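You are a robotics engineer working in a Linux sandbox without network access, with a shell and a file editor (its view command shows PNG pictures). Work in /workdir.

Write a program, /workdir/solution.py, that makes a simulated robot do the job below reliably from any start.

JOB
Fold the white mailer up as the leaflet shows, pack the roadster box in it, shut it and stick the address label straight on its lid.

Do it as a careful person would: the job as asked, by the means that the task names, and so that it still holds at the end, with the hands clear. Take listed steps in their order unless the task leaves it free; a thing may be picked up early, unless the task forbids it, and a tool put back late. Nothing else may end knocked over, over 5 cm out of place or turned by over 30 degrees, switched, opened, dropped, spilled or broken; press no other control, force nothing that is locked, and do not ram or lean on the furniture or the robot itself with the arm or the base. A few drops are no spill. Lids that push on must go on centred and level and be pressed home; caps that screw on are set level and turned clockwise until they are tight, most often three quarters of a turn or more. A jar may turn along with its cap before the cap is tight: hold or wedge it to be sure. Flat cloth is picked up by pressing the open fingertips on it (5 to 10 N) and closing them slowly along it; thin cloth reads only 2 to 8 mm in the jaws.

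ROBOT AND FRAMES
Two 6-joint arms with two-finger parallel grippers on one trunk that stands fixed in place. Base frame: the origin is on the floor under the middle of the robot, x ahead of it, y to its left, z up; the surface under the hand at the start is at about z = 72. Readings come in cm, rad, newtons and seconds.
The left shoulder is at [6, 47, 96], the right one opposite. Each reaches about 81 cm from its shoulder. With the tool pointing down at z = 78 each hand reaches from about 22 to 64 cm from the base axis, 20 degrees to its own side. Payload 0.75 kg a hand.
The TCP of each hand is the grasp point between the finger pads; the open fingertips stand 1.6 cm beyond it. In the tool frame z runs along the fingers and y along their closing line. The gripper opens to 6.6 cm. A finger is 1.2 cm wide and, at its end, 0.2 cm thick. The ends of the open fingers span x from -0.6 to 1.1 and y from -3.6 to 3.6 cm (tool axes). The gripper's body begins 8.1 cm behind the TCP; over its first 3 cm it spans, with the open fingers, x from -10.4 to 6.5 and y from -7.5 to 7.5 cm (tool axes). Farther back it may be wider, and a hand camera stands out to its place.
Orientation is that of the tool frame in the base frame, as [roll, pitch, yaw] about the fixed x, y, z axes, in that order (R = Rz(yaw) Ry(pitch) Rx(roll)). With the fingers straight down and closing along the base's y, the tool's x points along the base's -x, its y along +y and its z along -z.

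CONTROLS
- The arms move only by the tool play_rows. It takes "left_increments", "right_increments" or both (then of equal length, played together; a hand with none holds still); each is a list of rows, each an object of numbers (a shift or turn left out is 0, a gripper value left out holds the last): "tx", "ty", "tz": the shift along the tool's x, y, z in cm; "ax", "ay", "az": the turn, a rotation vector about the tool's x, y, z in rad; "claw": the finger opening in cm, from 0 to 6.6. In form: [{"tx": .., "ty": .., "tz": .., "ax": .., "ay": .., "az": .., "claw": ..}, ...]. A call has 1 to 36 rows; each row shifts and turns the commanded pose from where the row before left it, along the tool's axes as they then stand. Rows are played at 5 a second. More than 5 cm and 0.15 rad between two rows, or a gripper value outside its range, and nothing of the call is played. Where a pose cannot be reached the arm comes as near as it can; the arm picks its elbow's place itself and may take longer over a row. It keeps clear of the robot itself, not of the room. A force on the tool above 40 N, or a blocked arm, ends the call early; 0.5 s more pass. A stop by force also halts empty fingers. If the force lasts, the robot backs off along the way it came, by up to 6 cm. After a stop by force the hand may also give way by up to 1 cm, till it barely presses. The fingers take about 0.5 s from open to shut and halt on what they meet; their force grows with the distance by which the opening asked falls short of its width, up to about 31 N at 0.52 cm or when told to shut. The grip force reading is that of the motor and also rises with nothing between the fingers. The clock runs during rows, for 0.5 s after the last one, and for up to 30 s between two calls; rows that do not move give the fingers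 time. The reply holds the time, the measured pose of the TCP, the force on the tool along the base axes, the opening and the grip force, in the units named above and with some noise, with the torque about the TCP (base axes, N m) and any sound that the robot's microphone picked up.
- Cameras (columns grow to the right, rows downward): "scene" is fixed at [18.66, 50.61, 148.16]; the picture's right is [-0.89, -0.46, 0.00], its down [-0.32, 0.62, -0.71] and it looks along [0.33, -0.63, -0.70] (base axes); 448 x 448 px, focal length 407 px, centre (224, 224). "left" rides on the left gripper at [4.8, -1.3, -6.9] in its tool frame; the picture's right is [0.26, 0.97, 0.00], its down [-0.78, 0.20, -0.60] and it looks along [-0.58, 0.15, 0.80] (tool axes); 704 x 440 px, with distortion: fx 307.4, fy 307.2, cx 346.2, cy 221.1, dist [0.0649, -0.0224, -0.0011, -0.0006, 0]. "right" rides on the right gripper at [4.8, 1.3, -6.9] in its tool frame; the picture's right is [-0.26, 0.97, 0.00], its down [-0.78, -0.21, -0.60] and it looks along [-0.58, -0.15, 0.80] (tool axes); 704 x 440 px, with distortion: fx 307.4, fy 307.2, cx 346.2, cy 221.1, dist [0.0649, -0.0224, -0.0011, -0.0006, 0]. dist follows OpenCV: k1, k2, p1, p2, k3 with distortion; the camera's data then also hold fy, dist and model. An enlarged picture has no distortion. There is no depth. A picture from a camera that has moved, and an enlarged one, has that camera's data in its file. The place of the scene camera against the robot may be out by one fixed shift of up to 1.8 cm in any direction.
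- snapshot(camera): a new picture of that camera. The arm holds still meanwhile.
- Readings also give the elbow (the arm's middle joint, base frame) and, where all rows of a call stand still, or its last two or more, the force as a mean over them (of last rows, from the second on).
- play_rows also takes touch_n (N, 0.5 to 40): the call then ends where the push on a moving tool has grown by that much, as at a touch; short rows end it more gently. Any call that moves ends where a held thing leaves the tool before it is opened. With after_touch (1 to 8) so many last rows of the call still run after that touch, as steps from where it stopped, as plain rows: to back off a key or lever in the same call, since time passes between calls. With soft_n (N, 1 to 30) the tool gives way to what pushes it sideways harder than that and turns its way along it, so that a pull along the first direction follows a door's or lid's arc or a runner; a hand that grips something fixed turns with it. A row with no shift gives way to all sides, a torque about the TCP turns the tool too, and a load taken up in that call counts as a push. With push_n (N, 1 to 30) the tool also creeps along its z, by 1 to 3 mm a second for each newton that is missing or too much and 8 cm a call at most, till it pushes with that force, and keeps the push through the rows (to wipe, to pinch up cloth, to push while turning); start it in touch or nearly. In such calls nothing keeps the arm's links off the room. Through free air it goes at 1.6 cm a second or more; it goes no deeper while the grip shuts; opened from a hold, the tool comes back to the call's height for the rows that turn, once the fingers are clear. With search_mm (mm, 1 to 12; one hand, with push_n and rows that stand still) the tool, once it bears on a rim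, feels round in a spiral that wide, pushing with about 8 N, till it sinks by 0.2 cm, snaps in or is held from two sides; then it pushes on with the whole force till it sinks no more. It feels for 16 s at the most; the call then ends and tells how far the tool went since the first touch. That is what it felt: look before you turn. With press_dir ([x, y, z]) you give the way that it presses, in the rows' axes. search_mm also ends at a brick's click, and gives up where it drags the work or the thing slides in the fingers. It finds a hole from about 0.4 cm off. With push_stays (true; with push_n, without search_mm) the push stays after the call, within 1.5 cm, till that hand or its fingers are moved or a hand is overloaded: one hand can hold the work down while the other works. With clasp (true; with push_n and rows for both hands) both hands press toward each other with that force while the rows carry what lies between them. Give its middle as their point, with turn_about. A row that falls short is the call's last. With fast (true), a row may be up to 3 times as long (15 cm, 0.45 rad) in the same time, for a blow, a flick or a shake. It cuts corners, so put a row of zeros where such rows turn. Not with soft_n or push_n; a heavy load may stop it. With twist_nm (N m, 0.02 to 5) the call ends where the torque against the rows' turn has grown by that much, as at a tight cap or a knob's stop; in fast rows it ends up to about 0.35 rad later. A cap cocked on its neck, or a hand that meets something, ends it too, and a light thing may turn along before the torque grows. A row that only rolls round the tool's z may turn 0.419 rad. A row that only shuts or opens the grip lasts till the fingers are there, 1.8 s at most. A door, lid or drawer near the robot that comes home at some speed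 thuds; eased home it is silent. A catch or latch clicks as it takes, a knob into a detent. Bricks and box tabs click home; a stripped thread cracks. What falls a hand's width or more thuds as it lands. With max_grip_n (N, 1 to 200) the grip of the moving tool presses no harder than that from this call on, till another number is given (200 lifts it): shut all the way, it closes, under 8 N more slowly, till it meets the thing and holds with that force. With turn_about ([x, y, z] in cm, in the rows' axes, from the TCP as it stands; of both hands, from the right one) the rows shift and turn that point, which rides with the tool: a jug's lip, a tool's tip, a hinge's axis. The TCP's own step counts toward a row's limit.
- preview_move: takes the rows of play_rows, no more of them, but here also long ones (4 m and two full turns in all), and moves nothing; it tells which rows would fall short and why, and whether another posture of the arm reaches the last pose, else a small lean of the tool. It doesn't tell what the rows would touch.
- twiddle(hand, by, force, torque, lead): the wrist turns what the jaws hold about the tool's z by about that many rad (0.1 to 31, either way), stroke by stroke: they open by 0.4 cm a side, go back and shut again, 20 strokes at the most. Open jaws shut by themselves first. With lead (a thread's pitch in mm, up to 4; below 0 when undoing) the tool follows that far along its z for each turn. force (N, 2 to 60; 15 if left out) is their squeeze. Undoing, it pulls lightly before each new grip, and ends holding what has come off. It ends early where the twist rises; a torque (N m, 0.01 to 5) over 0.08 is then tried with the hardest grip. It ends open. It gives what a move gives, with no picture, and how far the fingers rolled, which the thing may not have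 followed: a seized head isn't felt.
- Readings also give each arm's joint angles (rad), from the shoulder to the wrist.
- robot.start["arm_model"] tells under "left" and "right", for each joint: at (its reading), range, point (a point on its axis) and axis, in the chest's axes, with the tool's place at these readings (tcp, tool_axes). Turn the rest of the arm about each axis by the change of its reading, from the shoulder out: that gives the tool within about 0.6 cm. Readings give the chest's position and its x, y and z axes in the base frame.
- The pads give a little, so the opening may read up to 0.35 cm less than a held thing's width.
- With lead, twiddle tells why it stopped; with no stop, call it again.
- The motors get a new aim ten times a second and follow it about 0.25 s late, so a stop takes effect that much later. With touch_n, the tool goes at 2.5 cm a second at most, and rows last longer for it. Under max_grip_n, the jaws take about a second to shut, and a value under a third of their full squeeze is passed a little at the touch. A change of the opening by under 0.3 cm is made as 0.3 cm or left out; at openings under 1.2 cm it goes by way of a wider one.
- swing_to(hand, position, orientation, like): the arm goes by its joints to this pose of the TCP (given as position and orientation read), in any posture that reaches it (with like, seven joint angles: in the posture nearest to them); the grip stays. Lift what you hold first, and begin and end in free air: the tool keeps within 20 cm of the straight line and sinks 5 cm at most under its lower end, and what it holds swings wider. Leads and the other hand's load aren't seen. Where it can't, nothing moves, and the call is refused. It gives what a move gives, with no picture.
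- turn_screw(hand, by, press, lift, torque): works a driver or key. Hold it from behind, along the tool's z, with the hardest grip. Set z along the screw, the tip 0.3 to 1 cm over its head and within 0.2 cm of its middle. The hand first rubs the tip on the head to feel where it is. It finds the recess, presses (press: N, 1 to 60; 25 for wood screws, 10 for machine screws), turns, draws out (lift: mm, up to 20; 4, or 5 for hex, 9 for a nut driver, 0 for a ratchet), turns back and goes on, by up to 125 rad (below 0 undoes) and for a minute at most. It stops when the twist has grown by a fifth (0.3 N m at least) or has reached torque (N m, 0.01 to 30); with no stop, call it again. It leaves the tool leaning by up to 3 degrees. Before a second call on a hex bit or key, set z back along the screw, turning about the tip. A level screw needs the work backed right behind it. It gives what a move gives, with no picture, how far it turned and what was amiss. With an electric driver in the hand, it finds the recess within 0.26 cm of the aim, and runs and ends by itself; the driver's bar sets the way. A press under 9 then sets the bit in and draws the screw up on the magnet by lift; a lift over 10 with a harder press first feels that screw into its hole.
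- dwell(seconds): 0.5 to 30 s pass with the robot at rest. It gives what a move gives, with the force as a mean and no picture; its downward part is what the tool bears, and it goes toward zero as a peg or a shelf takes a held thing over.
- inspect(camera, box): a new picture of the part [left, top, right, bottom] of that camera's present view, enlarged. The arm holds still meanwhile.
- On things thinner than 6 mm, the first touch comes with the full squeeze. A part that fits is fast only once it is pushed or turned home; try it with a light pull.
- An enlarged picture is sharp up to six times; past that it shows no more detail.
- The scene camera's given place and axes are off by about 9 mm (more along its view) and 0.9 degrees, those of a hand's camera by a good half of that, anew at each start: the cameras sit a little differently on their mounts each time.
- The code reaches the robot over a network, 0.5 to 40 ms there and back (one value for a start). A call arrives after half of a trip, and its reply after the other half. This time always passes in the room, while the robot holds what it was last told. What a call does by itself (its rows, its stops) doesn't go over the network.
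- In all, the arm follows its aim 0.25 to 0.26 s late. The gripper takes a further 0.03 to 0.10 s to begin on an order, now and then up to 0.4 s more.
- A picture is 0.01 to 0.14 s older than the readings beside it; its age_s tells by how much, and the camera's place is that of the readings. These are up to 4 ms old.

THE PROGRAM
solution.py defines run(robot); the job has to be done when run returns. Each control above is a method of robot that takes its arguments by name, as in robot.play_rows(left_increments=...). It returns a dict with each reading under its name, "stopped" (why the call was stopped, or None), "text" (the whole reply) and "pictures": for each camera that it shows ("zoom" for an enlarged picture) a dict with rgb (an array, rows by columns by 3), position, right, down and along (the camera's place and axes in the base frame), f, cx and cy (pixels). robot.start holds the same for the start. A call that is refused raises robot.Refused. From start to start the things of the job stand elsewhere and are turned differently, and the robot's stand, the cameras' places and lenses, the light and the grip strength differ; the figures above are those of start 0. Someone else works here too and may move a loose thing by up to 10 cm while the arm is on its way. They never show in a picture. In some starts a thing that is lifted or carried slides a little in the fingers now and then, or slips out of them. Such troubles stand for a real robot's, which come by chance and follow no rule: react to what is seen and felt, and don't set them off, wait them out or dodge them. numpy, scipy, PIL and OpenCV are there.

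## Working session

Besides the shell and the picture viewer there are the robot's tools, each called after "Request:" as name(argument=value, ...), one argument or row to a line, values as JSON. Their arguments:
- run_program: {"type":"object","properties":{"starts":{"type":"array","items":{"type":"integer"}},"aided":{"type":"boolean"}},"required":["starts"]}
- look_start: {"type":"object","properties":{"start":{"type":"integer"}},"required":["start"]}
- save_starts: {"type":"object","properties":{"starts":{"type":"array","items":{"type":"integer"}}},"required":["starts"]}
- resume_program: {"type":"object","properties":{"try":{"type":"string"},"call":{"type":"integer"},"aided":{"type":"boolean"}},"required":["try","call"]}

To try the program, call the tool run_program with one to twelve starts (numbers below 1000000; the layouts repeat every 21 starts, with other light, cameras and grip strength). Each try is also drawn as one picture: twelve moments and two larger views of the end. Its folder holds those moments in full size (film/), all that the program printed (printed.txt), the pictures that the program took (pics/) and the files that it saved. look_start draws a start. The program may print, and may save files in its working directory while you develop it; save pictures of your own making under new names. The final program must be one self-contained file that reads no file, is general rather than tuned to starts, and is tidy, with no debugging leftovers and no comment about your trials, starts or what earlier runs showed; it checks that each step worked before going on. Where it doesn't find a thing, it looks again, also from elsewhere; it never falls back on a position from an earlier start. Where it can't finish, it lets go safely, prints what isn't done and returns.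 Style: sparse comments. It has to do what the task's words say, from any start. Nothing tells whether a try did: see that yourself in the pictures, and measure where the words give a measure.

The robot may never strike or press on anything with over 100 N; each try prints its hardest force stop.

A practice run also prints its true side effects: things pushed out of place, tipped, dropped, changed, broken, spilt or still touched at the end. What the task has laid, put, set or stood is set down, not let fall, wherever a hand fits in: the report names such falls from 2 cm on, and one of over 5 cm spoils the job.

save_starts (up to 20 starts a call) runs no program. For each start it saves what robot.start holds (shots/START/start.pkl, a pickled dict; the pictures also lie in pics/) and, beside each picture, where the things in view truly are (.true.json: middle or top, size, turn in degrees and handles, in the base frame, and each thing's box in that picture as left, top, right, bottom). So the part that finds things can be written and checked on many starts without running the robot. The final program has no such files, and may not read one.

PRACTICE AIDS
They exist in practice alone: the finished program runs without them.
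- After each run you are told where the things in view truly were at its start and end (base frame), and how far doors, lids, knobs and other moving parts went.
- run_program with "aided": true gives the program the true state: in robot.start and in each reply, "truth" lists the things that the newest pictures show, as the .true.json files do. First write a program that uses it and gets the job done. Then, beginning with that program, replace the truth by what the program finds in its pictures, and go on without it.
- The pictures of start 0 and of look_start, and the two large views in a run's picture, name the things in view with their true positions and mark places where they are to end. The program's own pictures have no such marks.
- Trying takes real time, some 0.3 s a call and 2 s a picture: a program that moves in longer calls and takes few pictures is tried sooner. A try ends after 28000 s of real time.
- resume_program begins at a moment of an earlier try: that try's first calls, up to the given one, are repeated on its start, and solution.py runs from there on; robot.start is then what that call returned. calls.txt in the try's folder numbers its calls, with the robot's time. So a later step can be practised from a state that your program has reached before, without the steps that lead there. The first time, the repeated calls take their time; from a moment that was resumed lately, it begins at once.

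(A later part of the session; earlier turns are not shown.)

```bash
cd /workdir/dev; sed -n 95,230p ops5.py; grep -n "def against" -A22 ops2.py; grep -n "def tipat" -A10 ops*.py
```

```text
    g.goto(m.h, [m(p + [3, 4, 5], R, 0), m(p + [0, 1.5, 0], R), m(p, R)], 8); print(gap(g, m.h, [m(p, R)]))
def close(g, d, m, o, folds):
    h = m.h; P = g.arm[o.h].goal
    def at(lid, tf, F=0, G=0, wide=0, back=0):
        by = np.interp(lid, [20, 70], [10, 30]); R = tool([0, -S(by), C(by)], U); y = np.array([0, C(by), S(by)]); f = folds | dict(LID=lid, TF=tf)
        Q, t = placed(f)["LID"]; tip = spot(f, "TF", -.5, 22.55, 0)
        w = min(5, (Q.T @ (tip - t))[2] / -(Q[:, 2] @ y)) + wide; push = -F * Q[:, 1] + G * Q[:, 2]
        stop = max(0, push[1] + .3 * push[2]) * np.array([-.35, 1, 0])
        return m(tip + y * w / 2 - R[:, 2] * back, R, w, push + stop * U), (*P, None, m(ZERO, f=-stop)[3])
    def on(lid, G):
        R = tool([0, -S(25), C(25)], U); Q = placed(folds | dict(LID=lid))["LID"][0]
        return m(tipat(spot(folds | dict(LID=lid), "LID", -.5, 18.2, 0), R, 5.5, V), R, 5.5, G * Q[:, 2]), P
    def play(path): a, b = zip(*path); g.move(**{h: a, o.h: b}, speed=5, free=False); d.at(h); d.shot("close", w=70)
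    l, a = folds["LID"], folds["TF"]
    path = [at(l, a, 0, 0, 1.5), at(l + 6, 75, 4, 0, 1.2), at(12, 92, 7, 1, .6), at(25, 102, 9, 2), at(40, 108, 9, 4), at(52, 112, 9, 4), at(62, 114, 9, 3), at(68, 114, 9, 3), at(75, 112, 9, 3), on(77, 4), on(85, 8), on(91, 16)]
    g.goto(h, [at(l, a - 12, 0, 0, 1.5, 2)[0]], then=[x[0] for x in path]); print(gap(g, h, [x[0] for x in path]))
    play(path[:4])
    for x in path[4:]: play([x])
    leave(g, h, 4, 3); d.shot("left", w=70)
def wing(g, d, m, folds):
    h = m.h; arm = g.arm[h]
    def at(e, w=5, s=2.8, back=0):
        R = lean(55, np.interp(e, [0, 90], [22, 8]))
        return m(against(folds | dict(RLW=e), "RLW", 7.71 + s, 16.2, R, w, -V) - R[:, 2] * back, R, w)
    path = [at(e) for e in (-18, 10, 35, 60, 80, 100)] + [at(120, 3.8), at(135, 2.7)]
    g.goto(h, [at(-18, 5, 3.2, 5)], then=path); print(gap(g, h, path))
    g.move(**{h: path[:1]}, speed=10)
    g.move(**{h: path[1:]}, speed=6, free=False); d.at(h); d.shot("wing", cam=h)
    g.move(**{h: [(*at(150, 1.8)[:2], 0)]}, speed=3, free=False, wait=8); d.at(h); d.shot("wing", cam=h)
    g.move(**{h: [at(125, 4), at(100), at(80), at(72, 5, 2.9, 6)]}, speed=8, free=False); d.shot("rest", w=80)
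WORK = rz(-90), np.array([37, 0, 72.])
def holdflap(g, d, m, folds, by=30, lid=0):
    h = m.h; then = [flappose(m, folds | dict(LID=lid - a * .12, TF=a), 0, 0, by) for a in (0, 15, 30, 45, 60, 80, 100)][:1 if by > 20 else 9]
    first = flappose(m, folds, 4, 0, by); R = then[0][1]
    g.goto(h, [(first[0] - 5 * R[:, 2], R, 4), (first[0], R)], 8, then=then); print(gap(g, h, then))
    g.move(**{h: [(first[0], R, 0)]}, speed=3, free=False, wait=3); d.at(h)
    g.move(**{h: [(first[0], R, 0, -12 * UP), flappose(m, folds | dict(LID=lid, TF=0), 0, 0, by, 12)]}, speed=4, free=False); d.at(h)
    folds = folds | dict(LID=lid, TF=0); m = Side(WORK, m.sign)
    g.move(**{h: [g.arm[h].goal, flappose(m, folds, 0, 0, by), flappose(m, folds, 0, 0, by, 14)]}, speed=4, free=False); d.at(h); d.shot("held", w=80)
    return folds
def wing(g, d, m, o, folds):
    h = m.h; arm = g.arm[h]; P = *g.arm[o.h].goal, None; F0 = g.arm[o.h].f
    def at(e, F=4.5, w=5, s=3, back=0):
        R = lean(55, np.interp(e, [0, 90], [22, 8])); f = folds | dict(RLW=e)
        x = m(against(f, "RLW", 7.71 + s, 16.2, R, w, -V) - R[:, 2] * back, R, w, F * placed(f)["RLW"][0][:, 2])
        return x, (*P, F0 - x[3])
    def play(path, **kw): a, b = zip(*path); g.move(**{h: a, o.h: b}, free=False, **kw); d.at(h); d.shot("wing", cam=h)
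    path = [at(-18, 0), at(10, 2), at(35), at(60), at(80), at(100), at(120, 4, 3.8), at(135, 2, 2.7)]
    g.goto(h, [at(-18, 0, 5, 3.2, 5)[0]], then=[x[0] for x in path])
    g.move(**{h: path[0][:1]}, speed=10)
    play(path[1:4], speed=6); play(path[4:], speed=6)
    play([at(162, 0, 1.1)], speed=2, wait=5)
    play([at(125, 0, 4), at(100, 0), at(80, 0), at(76, 0, 5, 3, 6)], speed=8)
def close(g, d, m, o, folds):
    h = m.h; P = g.arm[o.h].goal
    def at(lid, tf, F=0, G=0, wide=0, back=0):
        by = np.interp(lid, [20, 70], [10, 28]); R = tool([0, -S(by), C(by)], U); y = np.array([0, C(by), S(by)]); f = folds | dict(LID=lid, TF=tf)
        Q, t = placed(f)["LID"]; tip = spot(f, "TF", -.5, 22.45, 0)
        w = min(5, (Q.T @ (tip - t))[2] / -(Q[:, 2] @ y)) + wide; push = -F * Q[:, 1] + G * Q[:, 2]
        stop = max(0, push[1] + .3 * push[2]) * np.array([-.35, 1, 0])
        return m(tip + y * w / 2 - R[:, 2] * back, R, w, push + stop * U), (*P, None, m(ZERO, f=-stop)[3])
    def play(path, **kw): a, b = zip(*path); g.move(**{h: a, o.h: b}, speed=5, free=False, **kw); d.at(h); d.shot("close", w=70)
    l, a = folds["LID"], folds["TF"]
    path = [at(l, a, 0, 0, 1.5), at(l + 6, 75, 4, 0, 1.2), at(12, 92, 8, 1, .6), at(25, 104, 10, 1), at(40, 112, 10, 1), at(52, 116, 10, 1), at(62, 116, 10, 1), at(68, 116, 10, 2), at(77, 112, 9, 3), at(77, 98, 0, 2, 1), at(77, 92, 0, 0, 1.5, 4)]
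    g.goto(h, [at(l, a - 12, 0, 0, 1.5, 2)[0]], then=[x[0] for x in path]); print(gap(g, h, [x[0] for x in path]))
    play(path[:4])
    for x in path[4:]: play([x])
    R = tool([0, -S(12), C(12)], U); p = np.array([-.5, -3.9, 5.1])
    g.move(**{h: [m(p + [0, .4, 6], R, 0)]}, speed=8, wait=2)
    for z, F in ((2.5, 3), (1, 5), (0, 8), (0, 16), (0, 24)): g.move(**{h: [m(p + [0, z * .1, z], R, 0, -F * UP)]}, speed=4, free=False, wait=2); d.at(h); d.shot(f"press {F}", w=70)
    leave(g, h, 4, 3); d.shot("left", w=70)
def close(g, d, m, o, folds):
    h = m.h; P = g.arm[o.h].goal; arm = g.arm[h]
    def at(lid, tf, F=0, G=0, wide=0, back=0):
        by = np.interp(lid, [20, 70], [10, 28]); R = tool([0, -S(by), C(by)], U); y = np.array([0, C(by), S(by)]); f = folds | dict(LID=lid, TF=tf)
        Q, t = placed(f)["LID"]; tip = spot(f, "TF", -.5, 22.45, 0)
        w = min(5, (Q.T @ (tip - t))[2] / -(Q[:, 2] @ y)) + wide; push = -F * Q[:, 1] + G * Q[:, 2]
        stop = max(0, push[1] + .3 * push[2]) * np.array([-.35, 1, 0])
        return m(tip + y * w / 2 - R[:, 2] * back, R, w, push + stop * U), (*P, None, m(ZERO, f=-stop)[3])
    def play(path, **kw): a, b = zip(*path); g.move(**{h: a, o.h: b}, speed=5, free=False, **kw); d.at(h); d.shot("close", w=70)
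    l, a = folds["LID"], folds["TF"]
    path = [at(l, a, 0, 0, 1.5), at(l + 6, 75, 3, 0, 1.2), at(12, 92, 6, 1, .6), at(25, 102, 6, 3)]
    g.goto(h, [at(l, a - 12, 0, 0, 1.5, 2)[0]], then=[x[0] for x in path + [at(77, 112)]])
    play(path); F, G, last = 6, 3, 25
    for lid, tf in ((40, 110), (52, 113), (62, 114), (70, 114), (78, 110)):
        miss = placed(folds | dict(LID=last))["LID"][0].T @ (m.m * (m.R.T @ (arm.pose()[0] - arm.goal[0])))
        F, G, last = np.clip(F + 3.5 * miss[1], 2, 12), np.clip(G - 3.5 * miss[2], 0, 10), lid; print(miss, F, G)
        play([at(lid, tf, F, G)])
    play([at(78, 100, 0, G, .8)]); play([at(78, 100, 0, 0, 1.2, 4)])
    R = tool([0, -S(12), C(12)], U); p = np.array([-.5, -3.9, 5.1])
    g.move(**{h: [m(p + [0, .4, 7], R)]}, speed=8); g.jaws(h, 0, 1)
    for z, F in ((2.5, 3), (1, 5), (0, 8), (0, 16), (0, 24)): g.move(**{h: [m(p + [0, z * .1, z], R, 0, -F * UP)]}, speed=4, free=False, wait=2); d.at(h); d.shot(f"press {F}", w=70)
    leave(g, h, 4, 3); d.shot("left", w=70)
def close(g, d, m, o, folds):
    h = m.h; P = g.arm[o.h].goal; arm = g.arm[h]; lidax = lambda lid: placed(folds | dict(LID=lid))["LID"]
    def at(lid, tf, F=0, G=0, wide=0, back=0):
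        by = np.interp(lid, [20, 60], [10, 22]); R = tool([0, -S(by), C(by)], U); y = np.array([0, C(by), S(by)])
        Q, t = lidax(lid); tip = spot(folds | dict(LID=lid, TF=tf), "TF", .5, 22.4, 0)
        w = min(5, (Q.T @ (tip - t))[2] / -(Q[:, 2] @ y)) + wide; push = -F * Q[:, 1] + G * Q[:, 2]
        stop = max(0, push[1] + .3 * push[2]) * np.array([-.35, 1, 0])
        return m(tip + y * w / 2 - R[:, 2] * back, R, w, push + stop * U), (*P, None, m(ZERO, f=-stop)[3])
    def play(path, speed=5, **kw): a, b = zip(*path); g.move(**{h: a, o.h: b}, speed=speed, free=False, **kw); d.at(h); d.shot("close", cam=h)
    l, a = folds["LID"], folds["TF"]
    path = [at(l, a, 0, 0, 1.5), at(l + 6, 75, 4, 0, 1.2), at(12, 92, 8, 1, .6), at(25, 104, 8.5, 3), at(40, 112, 8.5, 3), at(52, 115, 8.5, 3)]
    g.goto(h, [at(l, a - 12, 0, 0, 1.5, 2)[0]], then=[x[0] for x in path + [at(77, 112)]])
    play(path); local = lambda p: m.m * (m.R.T @ (p - m.t))
    F = np.clip(8 + 2 * (local(arm.pose()[0]) - local(arm.goal[0])) @ lidax(52)[0][:, 1], 5, 11); print(F)
    play([at(64, 114, F, 3)]); play([at(76, 110, F - 1, 5, -.4)])
    p, R = arm.pose(); y = R[:, 1] * np.sign(R[:, 1] @ m.R[:, 1]); rear = local(p + y * arm.width / 2) - [0, 5.26, 4.95]
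    now = np.degrees(np.arctan2(-rear[1], rear[2])); print(rear, now)
    def on(lid, by, w, G):
        R = tool([0, -S(by), C(by)], U)
        return m(tipat(rx(lid - now) @ rear + [0, 5.26, 4.95], R, w, V), R, w, G * lidax(lid)[0][:, 2]), P
    play([on(now, 12, arm.claw + .6, 5), on(now + 1, 6, 5.5, 6)], 2); play([on(84, 6, 5.5, 9)], 3); play([on(90, 6, 5.5, 14)], 3, wait=2); play([on(90, 6, 5.5, 22)], 3, wait=2)
    leave(g, h, 4, 3); d.shot("left", cam=h)
def home(g, *hands):
    for h in hands: g.goto(h, [(np.array([24, -38 * SIDE[h], 93.]), DOWN)])
5:def against(folds, name, u, v, R, w=0, side=None, depth=4):
6-    """Where the tool has to be for a finger to bear on a panel's outer face with its tip over (u, v)."""
7-    Q, t = placed(folds)[name]; tip = ZERO if side is None else -tipat(ZERO, R, w, side)
8-    P = (finger(R, w, side, depth) - tip) @ Q + [u, v, 0]; outline = np.array(PANELS[name][3], np.float32)
9-    on = [p[2] for p in P if cv2.pointPolygonTest(outline, (float(p[0]), float(p[1])), False) >= 0]
10-    return Q @ [u, v, -max(on, default=0)] + t - tip
11-def hold(g, d, m, to=None):
12-    h = m.h; R = tool([S(25), 0, C(25)], -U); p = np.array([3.2, -5.26, 1.8])
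13-    def edge(a, w, z=None): return m([3.2 + ((z or 1.8) - 1.8) * .47, -5.4 - 4.74 * C(a) + w / 2, z or 1.8], R, w)
14-    g.goto(h, [edge(50, 5, 8)]); g.move(**{h: [edge(50, 5)]}, speed=8)
15-    g.move(**{h: [edge(a, 4) for a in (70, 84)]}, speed=3, free=False)
16-    shut(g, h, m(p, R, 0)); d.at(h)
17-    if to: g.move(**{h: [Side(to, m.sign)(p, R)]}, speed=5, free=False)
18-def bear(g, h, force=15):
19-    g.sync(h); p = g.arm[h].goal[0]
20-    g.move(**{h: [(p, None, None, -force * UP)]}, speed=4, free=False)
21-def ear(g, d, m, sv):
22-    h = m.h; name = "RBE" if sv > 0 else "RFE"; wall = "BW" if sv > 0 else "FW"; w = 5.5 if sv > 0 else 0
23-    def at(e, a, rho=3, up=0):
24-        R = tool([np.interp(e, [10, 100], [.42, .1]), np.interp(e, [10, 100], [0, -.1]), 1] if sv > 0 else [.1, 0, 1], -U)
25-        return m(against({wall: a if sv > 0 else 90, name: e}, name, 8.5 + rho, sv * 7.5, R, w, V if w else None) - R[:, 2] * up, R, w)
26-    path = [at(-15, 74, 3.3), at(10, 82), at(35, 86), at(60, 88), at(80, 88), at(100, 88), at(120, 88), at(132, 88), at(144, 88)]
27-    g.goto(h, [at(-15, 74, 3.8, 6)], then=path); print(gap(g, h, path))
```

```bash
cd /workdir/src; cat e_job.py
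```

```text
"#The job"
BENCH = dict(x=35, y=-1.5, yaw=-90)
SHELF = dict(x=57, y=20, yaw=90)
LEVEL = ("x", "y", "yaw")
def low(R):
    """How far the lowest corner of a fingertip lies under its middle."""
    return .6 * abs(R[2, 0])
def between(path): return [(p0 + (p1 - p0) * k, R0 @ rot(rotvec(R0.T @ R1) * k)) for (p0, R0, *_), (p1, R1, *_) in zip(path, path[1:]) for k in np.linspace(0, 1, 8)]
def apart(a, b): return np.hypot(a["x"] - b["x"], a["y"] - b["y"]) + abs(wrap(a["yaw"] - b["yaw"], 180)) / 10
def holding(box, grip, height=0): return np.array([box["x"], box["y"], TABLE + 1.7 + height]), rz(box["yaw"]) @ grip
def side_wall(outer, top, inner): return {"right outer": outer, "right top": top, "right inner": inner}
def curled(outer, rest):
    top = min(.7 * rest, 60 + rest / 6)
    return side_wall(outer, top, rest - top)
class Hands:
    """What is known of the mailer, and the looks and holds that the steps share."""
    def __init__(s, robot):
        s.rig = Rig(robot); s.arm = s.rig.arm; s.state = FLAT | BENCH; s.layouts = []
    def frame(s, hand, pose=()): return Frame(s.state | dict(pose), hand)
    def move(s, hand, path, speed=5, **options): s.rig.move({hand: path}, speed, **options)
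    def both(s, hand, pairs, speed=5, **options): s.rig.move(dict(zip((hand, OTHER[hand]), zip(*pairs))), speed, **options)
    def fit(s, views, doubts, reach):
        state, share = fit_mailer(s.state, views, doubts, reach)
        if share > .2: s.state = state
        return share > .2
    def look(s, hand, target, sights, doubts, reach=2.4):
        """Measures the mailer anew; doubts tells by how much the named creases may be off."""
        views = []
        for more in (sights, [(40, 25), (-50, 30)]):
            views += [s.rig.watch(hand, s.frame(hand)(np.array(target))[0], s.state["yaw"] + 90 + SIDE[hand] * (toward - 90), by, 27) for toward, by in more]
            if s.fit(views, doubts, reach) or s.fit(views, doubts, 12): return
        raise Trouble("the mailer is not seen as it should be")
    def pinch(s, hand, at, force=200):
        """Shuts the fingers gently on card."""
        s.arm[hand].claw = 0; at = (*at[:2], 0)
        s.move(hand, [at], 2, wait=3, max_grip_n=9); s.move(hand, [at], wait=2, max_grip_n=force)
        if not .08 < s.arm[hand].width < 1.3: raise Trouble("the fingers missed the card")
    def reach_down(s, hand, u, v, R, opening, top=CARD):
        m = s.frame(hand); p = np.array([u, v, top + low(R)]); s.rig.goto(hand, [m(p + 7 * UP, R, opening), m(p + UP, R)])
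        return p
    def hold_base(s, hand, v, by, opening):
        R = lean(by, 0); m = s.frame(hand); p = s.reach_down(hand, 0, v, R, opening)
        s.move(hand, [m(p, R), m(p, R, None, -10 * UP)], 4)
    def lift_off(s, hand):
        p, R = s.arm[hand].pose(); s.move(hand, [(p + 3 * UP, R), (p + 11 * UP, R)], 15)
    def drag(s, *poses):
        """Slides the flat blank with a fingertip pressed on each of its side flaps."""
        p = np.array([11.2, 0, CARD]); route = [s.state]; paths = {}
        for pose in poses:
            last = route[-1]; count = int(max(abs(pose.get("yaw", last["yaw"]) - last["yaw"]) / 10, apart(last, last | pose) / 5)) + 1
            route += [last | {k: last[k] + (pose[k] - last[k]) * (n + 1) / count for k in pose} for n in range(count)]
        for hand, arm in s.arm.items():
            options = [[(s.frame(hand, pose)(p)[0], tool(slant(by, -110 * SIDE[hand]), -U)) for pose in route] for by in (0, 10, 20, 30)]
            way = min(options, key=lambda way: arm.posture(way)[0] + 8 * way[0][1][2, 2]); at, R = way[0]
            s.rig.goto(hand, [(at + 7 * UP, R, 0), (at + UP, R)], then=way); s.move(hand, [(at, R, None, -6 * UP)]); s.rig.bear(hand, 7)
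        for hand, arm in s.arm.items():
            p[2] = arm.pose()[0][2] - TABLE; places = [s.frame(hand, pose)(p)[0] for pose in route]
            paths[hand] = [(b, None, None, 3.5 * (b - a) / max(.5, norm(b - a)) - 8 * UP) for a, b in zip(places, places[1:])] + [(places[-1],), (places[-1] + 9 * UP,)]
        s.rig.move(paths, 7); s.state = route[-1]
class Survey(Hands):
    """Finds the blank, calibrates the arms on it and clears a place to work."""
    def sight(s, hand, toward, by, far, roll):
        """Looks at the flat blank, which tells where the camera truly is."""
        view = s.rig.watch(hand, s.frame(hand)(4 * V)[0], -SIDE[hand] * toward, by, far, roll); place = view.eye, view.axes
        sighting = sight_blank(view, s.state) if len(s.layouts) > 1 else None
        if not sighting:
            view.eye, view.axes = place; rough = find_blank(view); sighting = rough and sight_blank(view, rough)
        if sighting:
            R = place[1] @ sighting[3].T; x, y, _ = place[0] - R @ sighting[2]
            s.state.update(x=x, y=y, yaw=np.degrees(np.arctan2(R[1, 0], R[0, 0]))); s.layouts[-1][1].append(sighting)
        return bool(sighting)
    def gauge(s, sights, enough):
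        """Calibrates both arms on the blank where it now lies."""
        s.layouts.append((s.state, []))
        for hand in SIDE:
            count = 0
            for where in sights:
                if count < enough: count += s.sight(hand, *where)
            s.rig.home(hand)
            if count < 2: raise Trouble("the blank is not seen")
        calibrate(list(s.arm.values()), s.layouts); s.state = dict(s.state)
    def survey(s):
        s.rig.home(*SIDE); s.gauge([(110, 15, 36, None), (165, 22, 32, 1.5), (60, 25, 32, -1.5), (90, 30, 40, None), (130, 30, 30, 0)], 3)
    def see_box(s, near):
        """Looks for the box round a place, then wider, and measures it from above."""
        for x, y, far in ((near["x"], near["y"], 32), (45, 25, 40), (45, 5, 40), (35, 35, 35), (42, -10, 40)):
            box = find_box(s.rig.watch("left", np.array([x, y, TABLE]), 120, 12, far))
            if box: return box
        raise Trouble("the roadster box is not seen")
    def grip_for(s, box, route):
        """The best way to hold the box, as tool axes in its own, for carrying it through these poses; None if there is none."""
        options = []
        for turn, pitch in grid([0, 180], [0, -15, 15, -30, 30]):
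            grip = rz(turn) @ ry(pitch) @ DOWN; path = [holding(box, grip, 9), holding(box, grip)] + [holding(pose, grip, z) for pose, z in route]
            options.append((s.arm["left"].posture(path)[0] + abs(pitch) / 20, grip, path))
        cost, grip, path = min(options, key=lambda option: option[0])
        return (grip, path) if cost < 10 else None
    def draw_box(s, box):
        """Slides the box toward the left shoulder with a fingertip."""
        p = np.array([box["x"], box["y"], TABLE + 3.4]); way = unit([-3, 6, 0]); R = lean(55, 115); p += low(R) * UP
        s.rig.goto("left", [(p + 8 * UP, R, 0), (p + UP, R)]); force = 2 * way - 6 * UP
        s.move("left", [(p,), (p, None, None, force), (p + 7 * way, None, None, force), (p + 7 * way,), (p + 7 * way + 6 * UP,)])
    def take_box(s, goal, route):
        """Picks the box up after a last look from just above it; gives the grip and the goal, turned the short way."""
        for _ in range(5):
            box = s.box; goal = goal | dict(yaw=box["yaw"] + wrap(goal["yaw"] - box["yaw"], 180)); plan = s.grip_for(box, [(goal, z) for z in route])
            if plan:
                grip, path = plan; s.rig.goto("left", [(*path[0], OPEN)], then=path); s.box = find_box(s.rig.picture("left"))
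                if s.box and apart(s.box, box) < 2: break
            else: s.draw_box(box); s.box = None
            s.box = s.box or s.see_box(box)
        else: raise Trouble("the roadster box cannot be taken where it lies")
        box = s.box = s.box | dict(yaw=box["yaw"] + wrap(s.box["yaw"] - box["yaw"], 180))
        s.move("left", [holding(box, grip, 4), holding(box, grip)], 8, free=True); s.move("left", [(*holding(box, grip), 0)], 3, wait=3, max_grip_n=200)
        if not 3.8 < s.arm["left"].width < 4.7: raise Trouble("the roadster box is not held")
        return grip, goal
    def clear_box(s):
        s.box = s.see_box(dict(x=50, y=19))
        if s.box["y"] < SHELF["y"] + 11:
            grip, goal = s.take_box(SHELF, [1.2, 0])
            s.move("left", [holding(s.box, grip, 1.2), holding(goal, grip, 1.2), holding(goal, grip, .1), (*holding(goal, grip), None, -3 * UP)], 8, carry=True)
            s.box = goal; s.rig.let_go("left", 7, 2, OPEN)
        s.rig.home("left")
    def lay_out(s):
        for _ in range(3):
            s.drag(dict(x=np.clip(s.state["x"], 31, BENCH["x"]), y=(s.state["y"] + BENCH["y"]) / 2), BENCH); s.rig.home(*SIDE)
            s.gauge([(90, 20, 24, 0), (150, 35, 24, 2), (30, 35, 24, -2), (100, 50, 24, 1), (60, 50, 24, -1), (180, 15, 26, -2.5), (130, 55, 26, -1)], 7)
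            if apart(s.state, BENCH) < 2 and abs(s.state["yaw"] - BENCH["yaw"]) < 5 and s.state["x"] > BENCH["x"] - .8: return
        raise Trouble("the blank does not slide into place")
class Walls(Survey):
    """Raises the front and back walls. The left hand works and the right one holds."""
    def pry_ear(s, end):
        """Presses a fingertip against the ear's cut edge and lifts the ear by friction."""
        m = s.frame("left"); arm = s.arm["left"]; R = tool(slant(8, 0), -V); p = tip_at([13.67, 6.9 * end, .9], R, 5.5, U)
        s.rig.goto("left", [m(p + 4 * UP, R, 5.5), m(p, R)])
        if not s.rig.touch("left", -UP, 2): raise Trouble("the table was not felt")
        p = m.local(arm.goal[0]); s.rig.bear("right", 25)
        s.move("left", [m(p, None, None, -4 * UP)]); s.rig.jaws("left", 4.3, 2); s.move("left", [m(p, None, None, -6 * U - 5 * UP)], 3)
        s.move("left", [m(p + 4.67 * (slant(90 - a, 0) - U), None, None, -6 * U) for a in (13, 26, 40, 50)])
        p = m.local(arm.goal[0]); arm.claw = OPEN
        s.move("left", [m(p + 1.5 * U + UP), m(p + 3.5 * U + 3 * UP)], max_grip_n=200)
    def lever_wall(s, end, angles, seconds):
        """Slides a finger under the raised ear, takes the ear lightly and turns the wall by it."""
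        m = s.frame("left"); R = tool([1, end * angles[0][1], 1], -V)
        def under(u, v, z, opening=OPEN): return m(tip_at([u, end * v, z], R, opening, -UP), R, opening)
        def at(a, behind, force=0):
            along = slant(90 - a, 90 * end); back = np.array([1, end * behind, 1]); ear = unit(back - along * (back @ along))
            push = force * (8 * slant(a, -90 * end) - np.interp(a, [70, 110], [0, 9]) * UP); hinge = [8.5, end * np.interp(a, [45, 120], [5.26, 4.8]), .14]
            return m(hinge + (3 - .3 * end) * along + 1.2 * ear, tool(back, -end * along), 0, push), (*held, None, m.R @ (-push * V - 22 * UP))
        held = s.arm["right"].goal; first = at(*angles[0])[0]; over = [at(a, behind, 1) for a, behind in angles[1:]]; top, behind = angles[-1]
        s.rig.goto("left", [under(16, 7.4, 4), under(14.3, 7.4, .7)], 8, then=[own for own, _ in over])
        s.move("left", [under(12.6, 7.4, .5), under(11, 7.8, .7), under(9.8, 8, .9, 4), (*first[:2], 1.2)], 4); s.pinch("left", first, 16)
        s.both("left", over); s.rig.dwell(seconds)
        s.both("left", [at(a, behind) for a in np.linspace(top, .62 * top - 5, 4)[1:]], 6); s.rig.let_go("left", 7, 3, 2.5)
    def front_wall(s):
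        s.hold_base("right", 2.7, 35, 3.8); s.pry_ear(-1); s.lever_wall(-1, [(a, -.15) for a in range(0, 151, 15)], 8); s.state.update({"front": 85, "right front ear": -18})
        s.lift_off("right"); s.rig.home("right")
        s.look("left", (2, 0, 1), [(-30, 35), (25, 25)], {"front": 25, "left front ear": 15})
        if s.state["front"] < 75: raise Trouble("the front wall does not stand")
        s.rig.home("left")
    def back_wall(s):
        s.hold_base("right", 1.3, 30, OPEN); s.pry_ear(1); s.lever_wall(1, [(0, 0), (15, 0), (30, .2), (45, .4), (62, .7)], .5); m = s.frame("left")
        def at(back, lid, drift=0, off=-.14, opening=0, u=6.5, force=0, raised=0):
            along, normal = rx(lid).T[1:]; skew = np.interp(back, [15, 60], [12, 30]); R = tool(cos(skew) * (cos(raised) * U + sin(raised) * normal) + sin(skew) * along, -along)
            p = [u, 5.26 - drift, .14] + 4.81 * rx(back)[:, 1] + 5.7 * along - (off + .14) * normal
            return m(tip_at(p, R, opening, -normal), R, opening, force * normal - np.interp(back, [90, 110], [0, 9]) * UP)
        under = [at(30, 30, 0, 2.5, OPEN, 14.5, 0, 20), at(30, 30, 0, 2.5, OPEN, 10, 0, 20), at(30, 30, 0, 1.2, OPEN, 7.5, 0, 18), at(38, 38, 0, 0, OPEN, 6.5, 1, 12), at(50, 50, 0, 0, OPEN, 6.5, 2), at(60, 60, 0, 0, 2.5, 6.5, 2)]
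        over = [at(75, 75, .4), at(90, 90, 1.1), at(105, 105, 2), at(115, 115, 2.8), at(125, 123, 3.3), at(135, 128, 3.4), at(141, 125, 3.4)]
        s.rig.goto("left", under[:1], then=under + over); s.move("left", under[1:], 7); s.pinch("left", at(62, 62))
        s.lift_off("right"); s.rig.home("right")
        s.move("left", over, 6); s.rig.dwell(25)
        s.move("left", [at(138, 100, 3.4), at(135, 85, 3.4), at(105, 70, 2.5), at(82, 68, 2)], 8); s.rig.let_go("left", 8, 3)
        s.state.update({"back": 76, "lid": -14, "left back ear": 8, "x": s.state["x"] - 2}); s.rig.height = 21
        s.look("left", (2, 3, 3), [(-30, 40), (10, 30)], dict(back=12, lid=10, front=6))
        if s.state["back"] < 62: raise Trouble("the back wall does not stand")
        s.rig.home("left")
class Sides(Walls):
    """Folds the ears in and rolls the side walls over them."""
    def hold_back(s, hand, pose):
        """Takes the back wall by one end, sets it upright and slides the mailer to a pose."""
        def at(m, a, opening, out=0):
            along = rx(a)[:, 1]; R = tool(sin(60) * U + cos(60) * along, -along)
            return m([7.2, 5.26, .14] + 3 * along - out * R[:, 2], R, opening)
        m = s.frame(hand); a = s.state["back"]
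        s.rig.goto(hand, [at(m, a, 4, 9), at(m, a, 4)], 8); s.pinch(hand, at(m, a, 0))
        s.state.update(pose, back=91); s.move(hand, [at(m, 91, 0), at(s.frame(hand), 91, 0)]); s.rig.bear(hand, 15)
    def hold_side(s, hand, pose):
        """Takes a finished side wall and slides the mailer to a pose."""
        R = tool(slant(35, -90), -V); p = np.array([8.49, 0, 2.2]); m = s.frame(hand)
        s.rig.goto(hand, [m(p - 7 * R[:, 2], R, 4), m(p, R)], 8); s.pinch(hand, m(p, R))
        s.state.update(pose); s.move(hand, [s.frame(hand)(p, R)]); s.rig.bear(hand, 15)
    def fold_ear(s, hand, wall, seconds):
        m = s.frame(hand); end = 1 if wall == "back" else -1; name = f"right {wall} ear"
        def at(e, r=3.3, out=0):
            R = lean(52, np.interp(e, [0, 130], [12, -15] if end > 0 else [3, 0]))
            return m(against({wall: max(86, s.state[wall]), name: e}, name, 8.5 + r, 6.96 * end, R) - out * R[:, 2], R, 0)
        path = [at(e) for e in (10, 35, 60, 80, 100, 120, 132, 143)]
        first = min(0, s.state[f"{hand} {wall} ear"]) - 15
        s.rig.goto(hand, [at(first, 3.8, 5), at(first, 3.5)], then=path); s.move(hand, path, 6); s.rig.dwell(seconds)
        s.move(hand, [at(125), at(100), at(65), at(62, 3.3, 5)], 8); s.state[f"{hand} {wall} ear"] = 82
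    def sweep(s, hand):
        """Tips the mailer to get a finger under the side flap, and bends the flap up."""
        m = s.frame(hand); R = lean(50, 0); held = s.arm[OTHER[hand]].pose()
        def at(outer, rest, r=3): return m(against(curled(outer, rest), "right inner", 14.31 + r, 0, R), R, 0)
        tipped = turned(*held, m(-8.83 * U)[0], m.R @ -V, 6.5 * SIDE[hand])
        path = [at(18, 28, 3.2), at(30, 40, 3.2), at(50, 40), at(75, 36), at(88, 40), at(90, 60), at(90, 85)]
        s.rig.goto(hand, [m([23, 0, 4], R, 0)], then=path)
        s.both(hand, [(m([21, 0, 1.3]), tipped), (m([18, 0, 1.3]), tipped), (at(9, 14, 3.2), held), (at(9, 14, 3.2), (*held, None, -20 * UP))])
        s.move(hand, path, 6); s.move(hand, [at(80, 55), at(55, 45), at(35, 35)], 12); s.rig.leave(hand, 4)
        s.state.update({f"{hand} outer": 47, f"{hand} top": 32, f"{hand} inner": 2})
    def square_front(s, hand):
        """Pushes the front wall upright, or its ear would stand too high for the side wall to roll over."""
        m = s.frame(hand); R = tool(slant(5, -90), U)
        def at(a, force=0): return m(against({"front": a}, "front", 5, -9, R), R, 0, force * V)
        s.rig.goto(hand, [(at(68)[0] + 4 * UP, *at(68)[1:]), at(68)]); s.move(hand, [at(85), at(100, 3)], 3, wait=10); s.move(hand, [at(72)]); s.rig.leave(hand, 4)
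        s.state["front"] = 88
    def roll(s, hand):
        """Rolls the side flap over the ears between the fingers, squeezes it together and presses its tabs home."""
        m = s.frame(hand); held = s.arm[OTHER[hand]].pose(); R = tool([0, -.12, 1], V); v = -.6
        def at(outer, top, inner, r, by=0, behind=25):
            Q = tool([sin(by), -.12, cos(by)], slant(90, 90 - 1.3 * by)); folds = side_wall(outer, top, inner); axes = placed(folds)["right inner"][0]
            tip = against(folds, "right inner", 14.31 + r, v, Q, 0, -U, 1.2); opening = min(6.2, behind - tip[0])
            return m(tip_at(tip, Q, opening, -U), Q, opening, (outer > 80) * (behind > 9) * axes @ [7, 0, 10] / (r + .7))
        def seat(force, u, z, opening=2.4): return m([u + opening / 2, v, z], R, opening, force * (U - UP)), (*held, None, m.R @ (-force * U - 15 * UP))
        if s.state[hand + " inner"] < 30: over = [at(20, 18, 4, 3, 18), at(42, 30, 4, 1.5, 18), at(60, 38, 8, 1.4, 18), at(84, 48, 10, 1.4, 14), at(90, 62, 12, 1.5, 8), at(91, 85, 14, 1.7, 3), at(91, 105, 18, 2, 0, 11), at(91, 100, 36, 2.5, 0, 9.4), at(91, 96, 54, 3, 0, 9)]
        else: over = [at(25, 30, 45, 1.5, 18), at(45, 44, 60, 1.5, 18), at(65, 54, 66, 1.6, 16), at(85, 66, 70, 1.9, 8), at(91, 82, 70, 2.6, 0, 9.4), at(91, 88, 70, 3.2, 0, 9)]
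        s.rig.goto(hand, over[:1], then=over); s.rig.heard = ""
        for x in over[1:]: s.move(hand, [x])
        for _ in range(2):
            s.move(hand, [m([8.95 - w / 2, v, 2.2], R, w) for w in (1.8, 1.3)], 2, wait=2); s.move(hand, [m([8.45, v, 2.2], R, 0)], 2, wait=3)
            for _ in range(3):
                if s.arm[hand].width > 1: s.move(hand, [m([8.45, v, 2.4], tool([0, tilt, 1], V)) for tilt in (-.3, 0, -.12)])
            for x in [seat(7, 8.06, 2.2, 1.5), seat(8, 8.06, 1.9), seat(6, 8.05, 1.6), seat(4, 8, 1.3), seat(2, 7.9, 1.1), seat(1, 7.7, .9)]: s.both(hand, [x], 1)
            if "click" in s.rig.heard: break
        s.both(hand, [(m([8.5, v, z], R, 3.5), (*held, None, -15 * UP)) for z in (1.2, 7)], 15, wait=1)
        R = R @ rz(-50); s.move(hand, [m([8.2, v, 7], R, 0), m([8.2, v, 5.4], R, 0, -5 * UP)], 8)
        s.move(hand, [m([8.2, v, 5.2], R, 0, -28 * UP)], 4, wait=6); s.move(hand, [m([8.2, v, 9], R)], 10)
        if "click" not in s.rig.heard: raise Trouble(f"the {hand} wall did not click home")
        s.state.update({f"{hand} {name}": 90 for name in ("outer", "top", "inner", "front ear", "back ear")})
    def side(s, hand):
        ears = [f"{hand} {wall} ear" for wall in ("back", "front")]; sights = [(-25, 35), (15, 15)]
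        s.look(hand, (7, 0, 2), sights, dict(front=6, back=3, lid=6) | dict.fromkeys(ears, 8), 1.2)
        for wall in ("back", "front"): s.fold_ear(hand, wall, 6)
        s.look(hand, (7, 0, 2), sights, dict.fromkeys(ears, 12), 1.2)
        s.sweep(hand)
        if hand == "left": s.square_front(hand)
        s.roll(hand)
        s.look(hand, (5, 0, 2), sights, {}, 1.2)
    def left_side(s):
        s.hold_back("right", dict(x=35, y=4, yaw=-90)); s.side("left"); s.rig.let_go("right", 9); s.rig.home("right")
    def right_side(s):
        s.hold_side("left", dict(x=35, y=6, yaw=-90)); s.side("right"); s.rig.home("right")
        R, p = tool(slant(35, -90), -V), np.array([8.49, 0, 2.2]); s.state.update(x=37, y=0, yaw=-90)
        s.move("left", [s.arm["left"].pose(), s.frame("left")(p, R)]); s.rig.let_go("left", 7)
class Lid(Sides):
    """Packs the box and shuts the lid."""
    def pack(s):
        s.look("left", (0, 3, 3), [(-40, 35), (0, 20)], dict(back=4, lid=8, flap=6))
        m = s.frame("left"); s.box = s.see_box(s.box); grip, goal = s.take_box(s.state, [7, 0]); R = holding(goal, grip)[1]
        def at(u, v, z): return m([u, v, 1.7 + z])[0], R
        s.move("left", [holding(s.box, grip, 1.2), at(17, -1.5, 1.2), at(16, -1.5, 6), at(0, -1.5, 6), at(0, -.7, 4.8)], 8, carry=True)
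        s.move("left", [at(0, -.7, .4), (*at(0, -.7, .3), None, -3 * UP)], wait=1)
        s.rig.jaws("left", 5.1, 2); s.move("left", [at(0, -.9, 5.3), at(0, -3, 10)], 10)
    def on_flap(s, m, folds, by, opening=0, force=0):
        Q, t = placed(folds)["flap"]; R = tool(cos(by) * Q @ V + sin(by) * U, -U if by > 20 else U)
        return m(Q @ [4, 22.2, .14] + t, R, opening, -force * placed(folds)["lid"][0] @ V)
    def hold_flap(s, hand, by, lid):
        """Takes the tuck flap, sets the lid upright and presses the mailer down through it."""
        m = s.frame(hand); upright = s.state | dict(lid=lid, flap=0); p = s.on_flap(m, s.state, by, 4)[0]
        then = [s.on_flap(m, upright | dict(lid=lid - .12 * a, flap=a), by) for a in ([0] if by > 20 else range(0, 101, 20))]; R = then[0][1]
        s.rig.goto(hand, [(p - 5 * R[:, 2], R, 4), (p, R)], 8, then=then); s.pinch(hand, (p, R))
        s.move(hand, [(p, R, 0, -12 * UP), s.on_flap(m, upright, by, 0, 14)], 4); s.state = upright
    def fold_wing(s, hand):
        m = s.frame(hand); holder = s.arm[OTHER[hand]]; held, push = holder.goal, holder.push
        def at(e, force=4.5, opening=5, r=3, out=0):
            R = lean(55, np.interp(e, [0, 90], [22, 8])); folds = s.state | {"right wing": e}
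            own = m(against(folds, "right wing", 7.71 + r, 16.2, R, opening, -V) - out * R[:, 2], R, opening, force * placed(folds)["right wing"][0][:, 2])
            return own, (*held, None, push - own[3])
        path = [at(10, 2), at(35), at(60), at(80), at(100), at(120, 4, 3.8), at(135, 2, 2.7)]
        s.rig.goto(hand, [at(-18, 0, 5, 3.2, 5)[0], at(-18, 0)[0]], then=[own for own, _ in path])
        s.both(hand, path, 6); s.both(hand, [at(162, 0, 1.1)], 2, wait=5)
        s.both(hand, [at(125, 0, 4), at(100, 0), at(80, 0), at(76, 0, 5, 3, 6)], 8); s.state[hand + " wing"] = 90
    def left_wing(s):
        s.look("left", (0, 6, 10), [(-10, 60), (-50, 45)], dict(back=4, lid=8, flap=6)); s.rig.home("left")
        s.hold_flap("right", 30, 6); s.fold_wing("left"); s.rig.let_go("right", 6, 0, 3); s.rig.home("right"); s.state["lid"] = -6
    def right_wing(s):
        s.look("left", (0, 6, 10), [(-10, 60), (-50, 45)], {"lid": 8, "flap": 6, "left wing": 12})
        s.hold_flap("left", 6, 0); s.fold_wing("right"); s.rig.home("right")
        m = s.frame("left")
        def at(a): return s.on_flap(m, s.state | dict(lid=-.12 * a, flap=a), 6, 0, 10)
        s.move("left", [at(a) for a in (15, 30, 45, 60, 80, 100)], 7, wait=3); s.move("left", [at(80), at(60)], 9)
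        s.rig.let_go("left", 4, 3, 3); s.state.update(lid=-6, flap=51)
    def shut(s):
        s.look("left", (0, 6, 10), [(-10, 60), (-50, 45)], {"lid": 8, "flap": 10, "right wing": 12}); s.rig.home("left")
        m = s.frame("right"); R = lean(55, 30); p = np.array([4.5, 5.65, 2.8]); arm = s.arm["left"]
        s.rig.goto("right", [m(p + [3, 4, 5], R, 0), m(p + 1.5 * V, R), m(p, R)], 8); stop = s.arm["right"].goal; m = s.frame("left")
        def axes(lid): return placed(s.state | dict(lid=lid))["lid"]
        def at(lid, flap, inward=0, down=0, wider=0, out=0):
            by = np.interp(lid, [20, 60], [10, 22]); R = tool(slant(by, -90), U); across = rx(by)[:, 1]; Q, t = axes(lid)
            tip = spot(s.state | dict(lid=lid, flap=flap), "flap", .5, 22.4); opening = min(5, (t - tip) @ Q[:, 2] / (Q[:, 2] @ across)) + wider
            push = Q @ [0, -inward, down]; shove = max(0, push[1] + .3 * push[2]) * np.array([-.35, 1, 0])
            return m(tip + across * opening / 2 - out * R[:, 2], R, opening, push + shove * U), (*stop, None, m.R @ -shove)
        lid, flap = s.state["lid"], s.state["flap"]
        path = [at(lid, flap, 0, 0, 1.5), at(lid + 6, 75, 4, 0, 1.2), at(12, 92, 8, 1, .6), at(25, 104, 8.5, 3), at(40, 112, 8.5, 3), at(52, 115, 8.5, 3)]
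        s.rig.goto("left", [at(lid, flap - 12, 0, 0, 1.5, 2)[0]], then=[own for own, _ in path + [at(77, 112)]]); s.both("left", path)
        inward = np.clip(8 + 2 * (m.local(arm.pose()[0]) - m.local(arm.goal[0])) @ axes(52)[0][:, 1], 5, 11)
        s.both("left", [at(64, 114, inward, 3), at(76, 110, inward - 1, 5, -.4)])
        p, R = arm.pose(); hinge = np.array([0, 5.26, 4.95]); rear = m.local(tip_at(p, R, arm.width, -m.R[:, 1])) - hinge; now = np.degrees(np.arctan2(-rear[1], rear[2]))
        def on(lid, by, opening, down):
            R = tool(slant(by, -90), U)
            return m(tip_at(rx(lid - now) @ rear + hinge, R, opening, V), R, opening, down * axes(lid)[0][:, 2]), stop
        s.both("left", [on(now, 12, arm.claw + .6, 5), on(now + 1, 6, 5.5, 6)], 2)
        s.both("left", [on(84, 6, 5.5, 9), on(90, 6, 5.5, 14), on(90, 6, 5.5, 22)], 3, wait=3)
        s.rig.leave("left", 4, 3); s.rig.leave("right", 6, 4); s.rig.home("right"); s.state.update(lid=91, flap=88); s.rig.height = 0
        s.look("left", (0, 0, 4), [(-50, 40), (0, 20)], dict(lid=6)); s.rig.home("left")
class Job(Lid):
    """Labels the mailer."""
    def see_label(s):
        for x, y, far in ((49, -38, 30), (42, -32, 34), (52, -46, 34), (40, -48, 34)):
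            label = find_label(s.rig.watch("right", np.array([x, y, TABLE + 7.5]), 180, 15, far))
            if label: break
        else: raise Trouble("the label is not seen")
        views = [s.rig.watch("right", np.array([label[k] for k in "xyz"]), toward, 25, 21) for toward in (-150, 110)]
        label = refine(LABEL, label, dict(x=2, y=2, z=1, yaw=10), views, (15, 10, 6, 6), [papery(view) for view in views])
        return refine(LABEL, label, dict(x=.2, y=.2, z=.2, yaw=1), views, (2, 1.5))
    def label_lid(s):
        label = s.see_label(); m = Frame(label, "right"); p = np.array([0, -3, label["z"] - TABLE]); lid = s.frame("right"); top = 4.85; options = []
        for camera in (U, -U):
            R, Q = (tool(slant(a, -90), camera) for a in (65, 45))
            path = [m(p - 5 * R[:, 2], R, 2.5), m(p, R)]; over = between([m(p + 9 * UP, R), lid([2.1, -.3, top + 12], Q), lid([2.1, -2.6, top + 1.2], Q), lid([2.1, -5.5, top + 1.6], Q)])
            options.append((s.arm["right"].posture(path + over)[0], path, over, R, Q))
        _, path, over, R, Q = min(options, key=lambda option: option[0])
        s.rig.goto("right", path, 5, then=over); s.move("right", [m(p, R, 0)], 2, wait=3)
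        s.move("right", [m(p + step, R) for step in ([0, .1, 1], [0, .5, 2.5], [0, 1, 5], [0, 0, 9])], 4)
        def at(v, z, opening=0): return lid([2.1, v, top + z], Q, opening)
        o = s.frame("left"); P = lean(50, 15); spot_ = np.array([-2.1, 2.4, top + low(P)])
        s.rig.goto("left", [o(spot_ + [8, 0, 7], P, 0)])
        s.move("right", [at(-.3, 12), at(-.3, 8)], 12); s.move("right", [at(-.3, 6)], 6)
        s.move("right", [at(-.3, 5.4), at(-1.2, 4.2), at(-2, 2.7), at(-2.6, 1.2)], 3)
        s.move("left", [o(spot_ + [1, 0, 2]), o(spot_ + .3 * UP), o(spot_, None, None, -8 * UP)])
        s.move("right", [at(-2.6, 1.4, 1.4)], 2, wait=2); s.move("right", [at(-4, 1.4, 1.4), at(-5.5, 1.6, 1.4)], 3); s.rig.leave("right", 3, 6); s.rig.home("right")
        for u, v in ((2.1, 0), (2.1, -3), (.1, -3), (4.1, -3), (4.1, 3.2), (.1, 3.2)):
            p = np.array([-u, v, spot_[2]])
            s.move("left", [(s.arm["left"].goal[0] + 1.5 * UP,), o(p + 1.5 * UP), o(p + .2 * UP), o(p, None, None, -8 * UP)], 6, wait=1)
        s.rig.leave("left", 8, 4); s.look("left", (0, 0, 4), [(-50, 20), (0, 20)], dict(lid=6)); s.rig.home("left")
STEPS = [("find the blank", Job.survey), ("clear a place", Job.clear_box), ("lay the blank out", Job.lay_out), ("raise the front wall", Job.front_wall), ("raise the back wall", Job.back_wall),
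         ("lock the left side", Job.left_side), ("lock the right side", Job.right_side), ("pack the box", Job.pack), ("fold the left wing", Job.left_wing), ("fold the right wing", Job.right_wing),
         ("shut the lid", Job.shut), ("stick the label on", Job.label_lid)]
```

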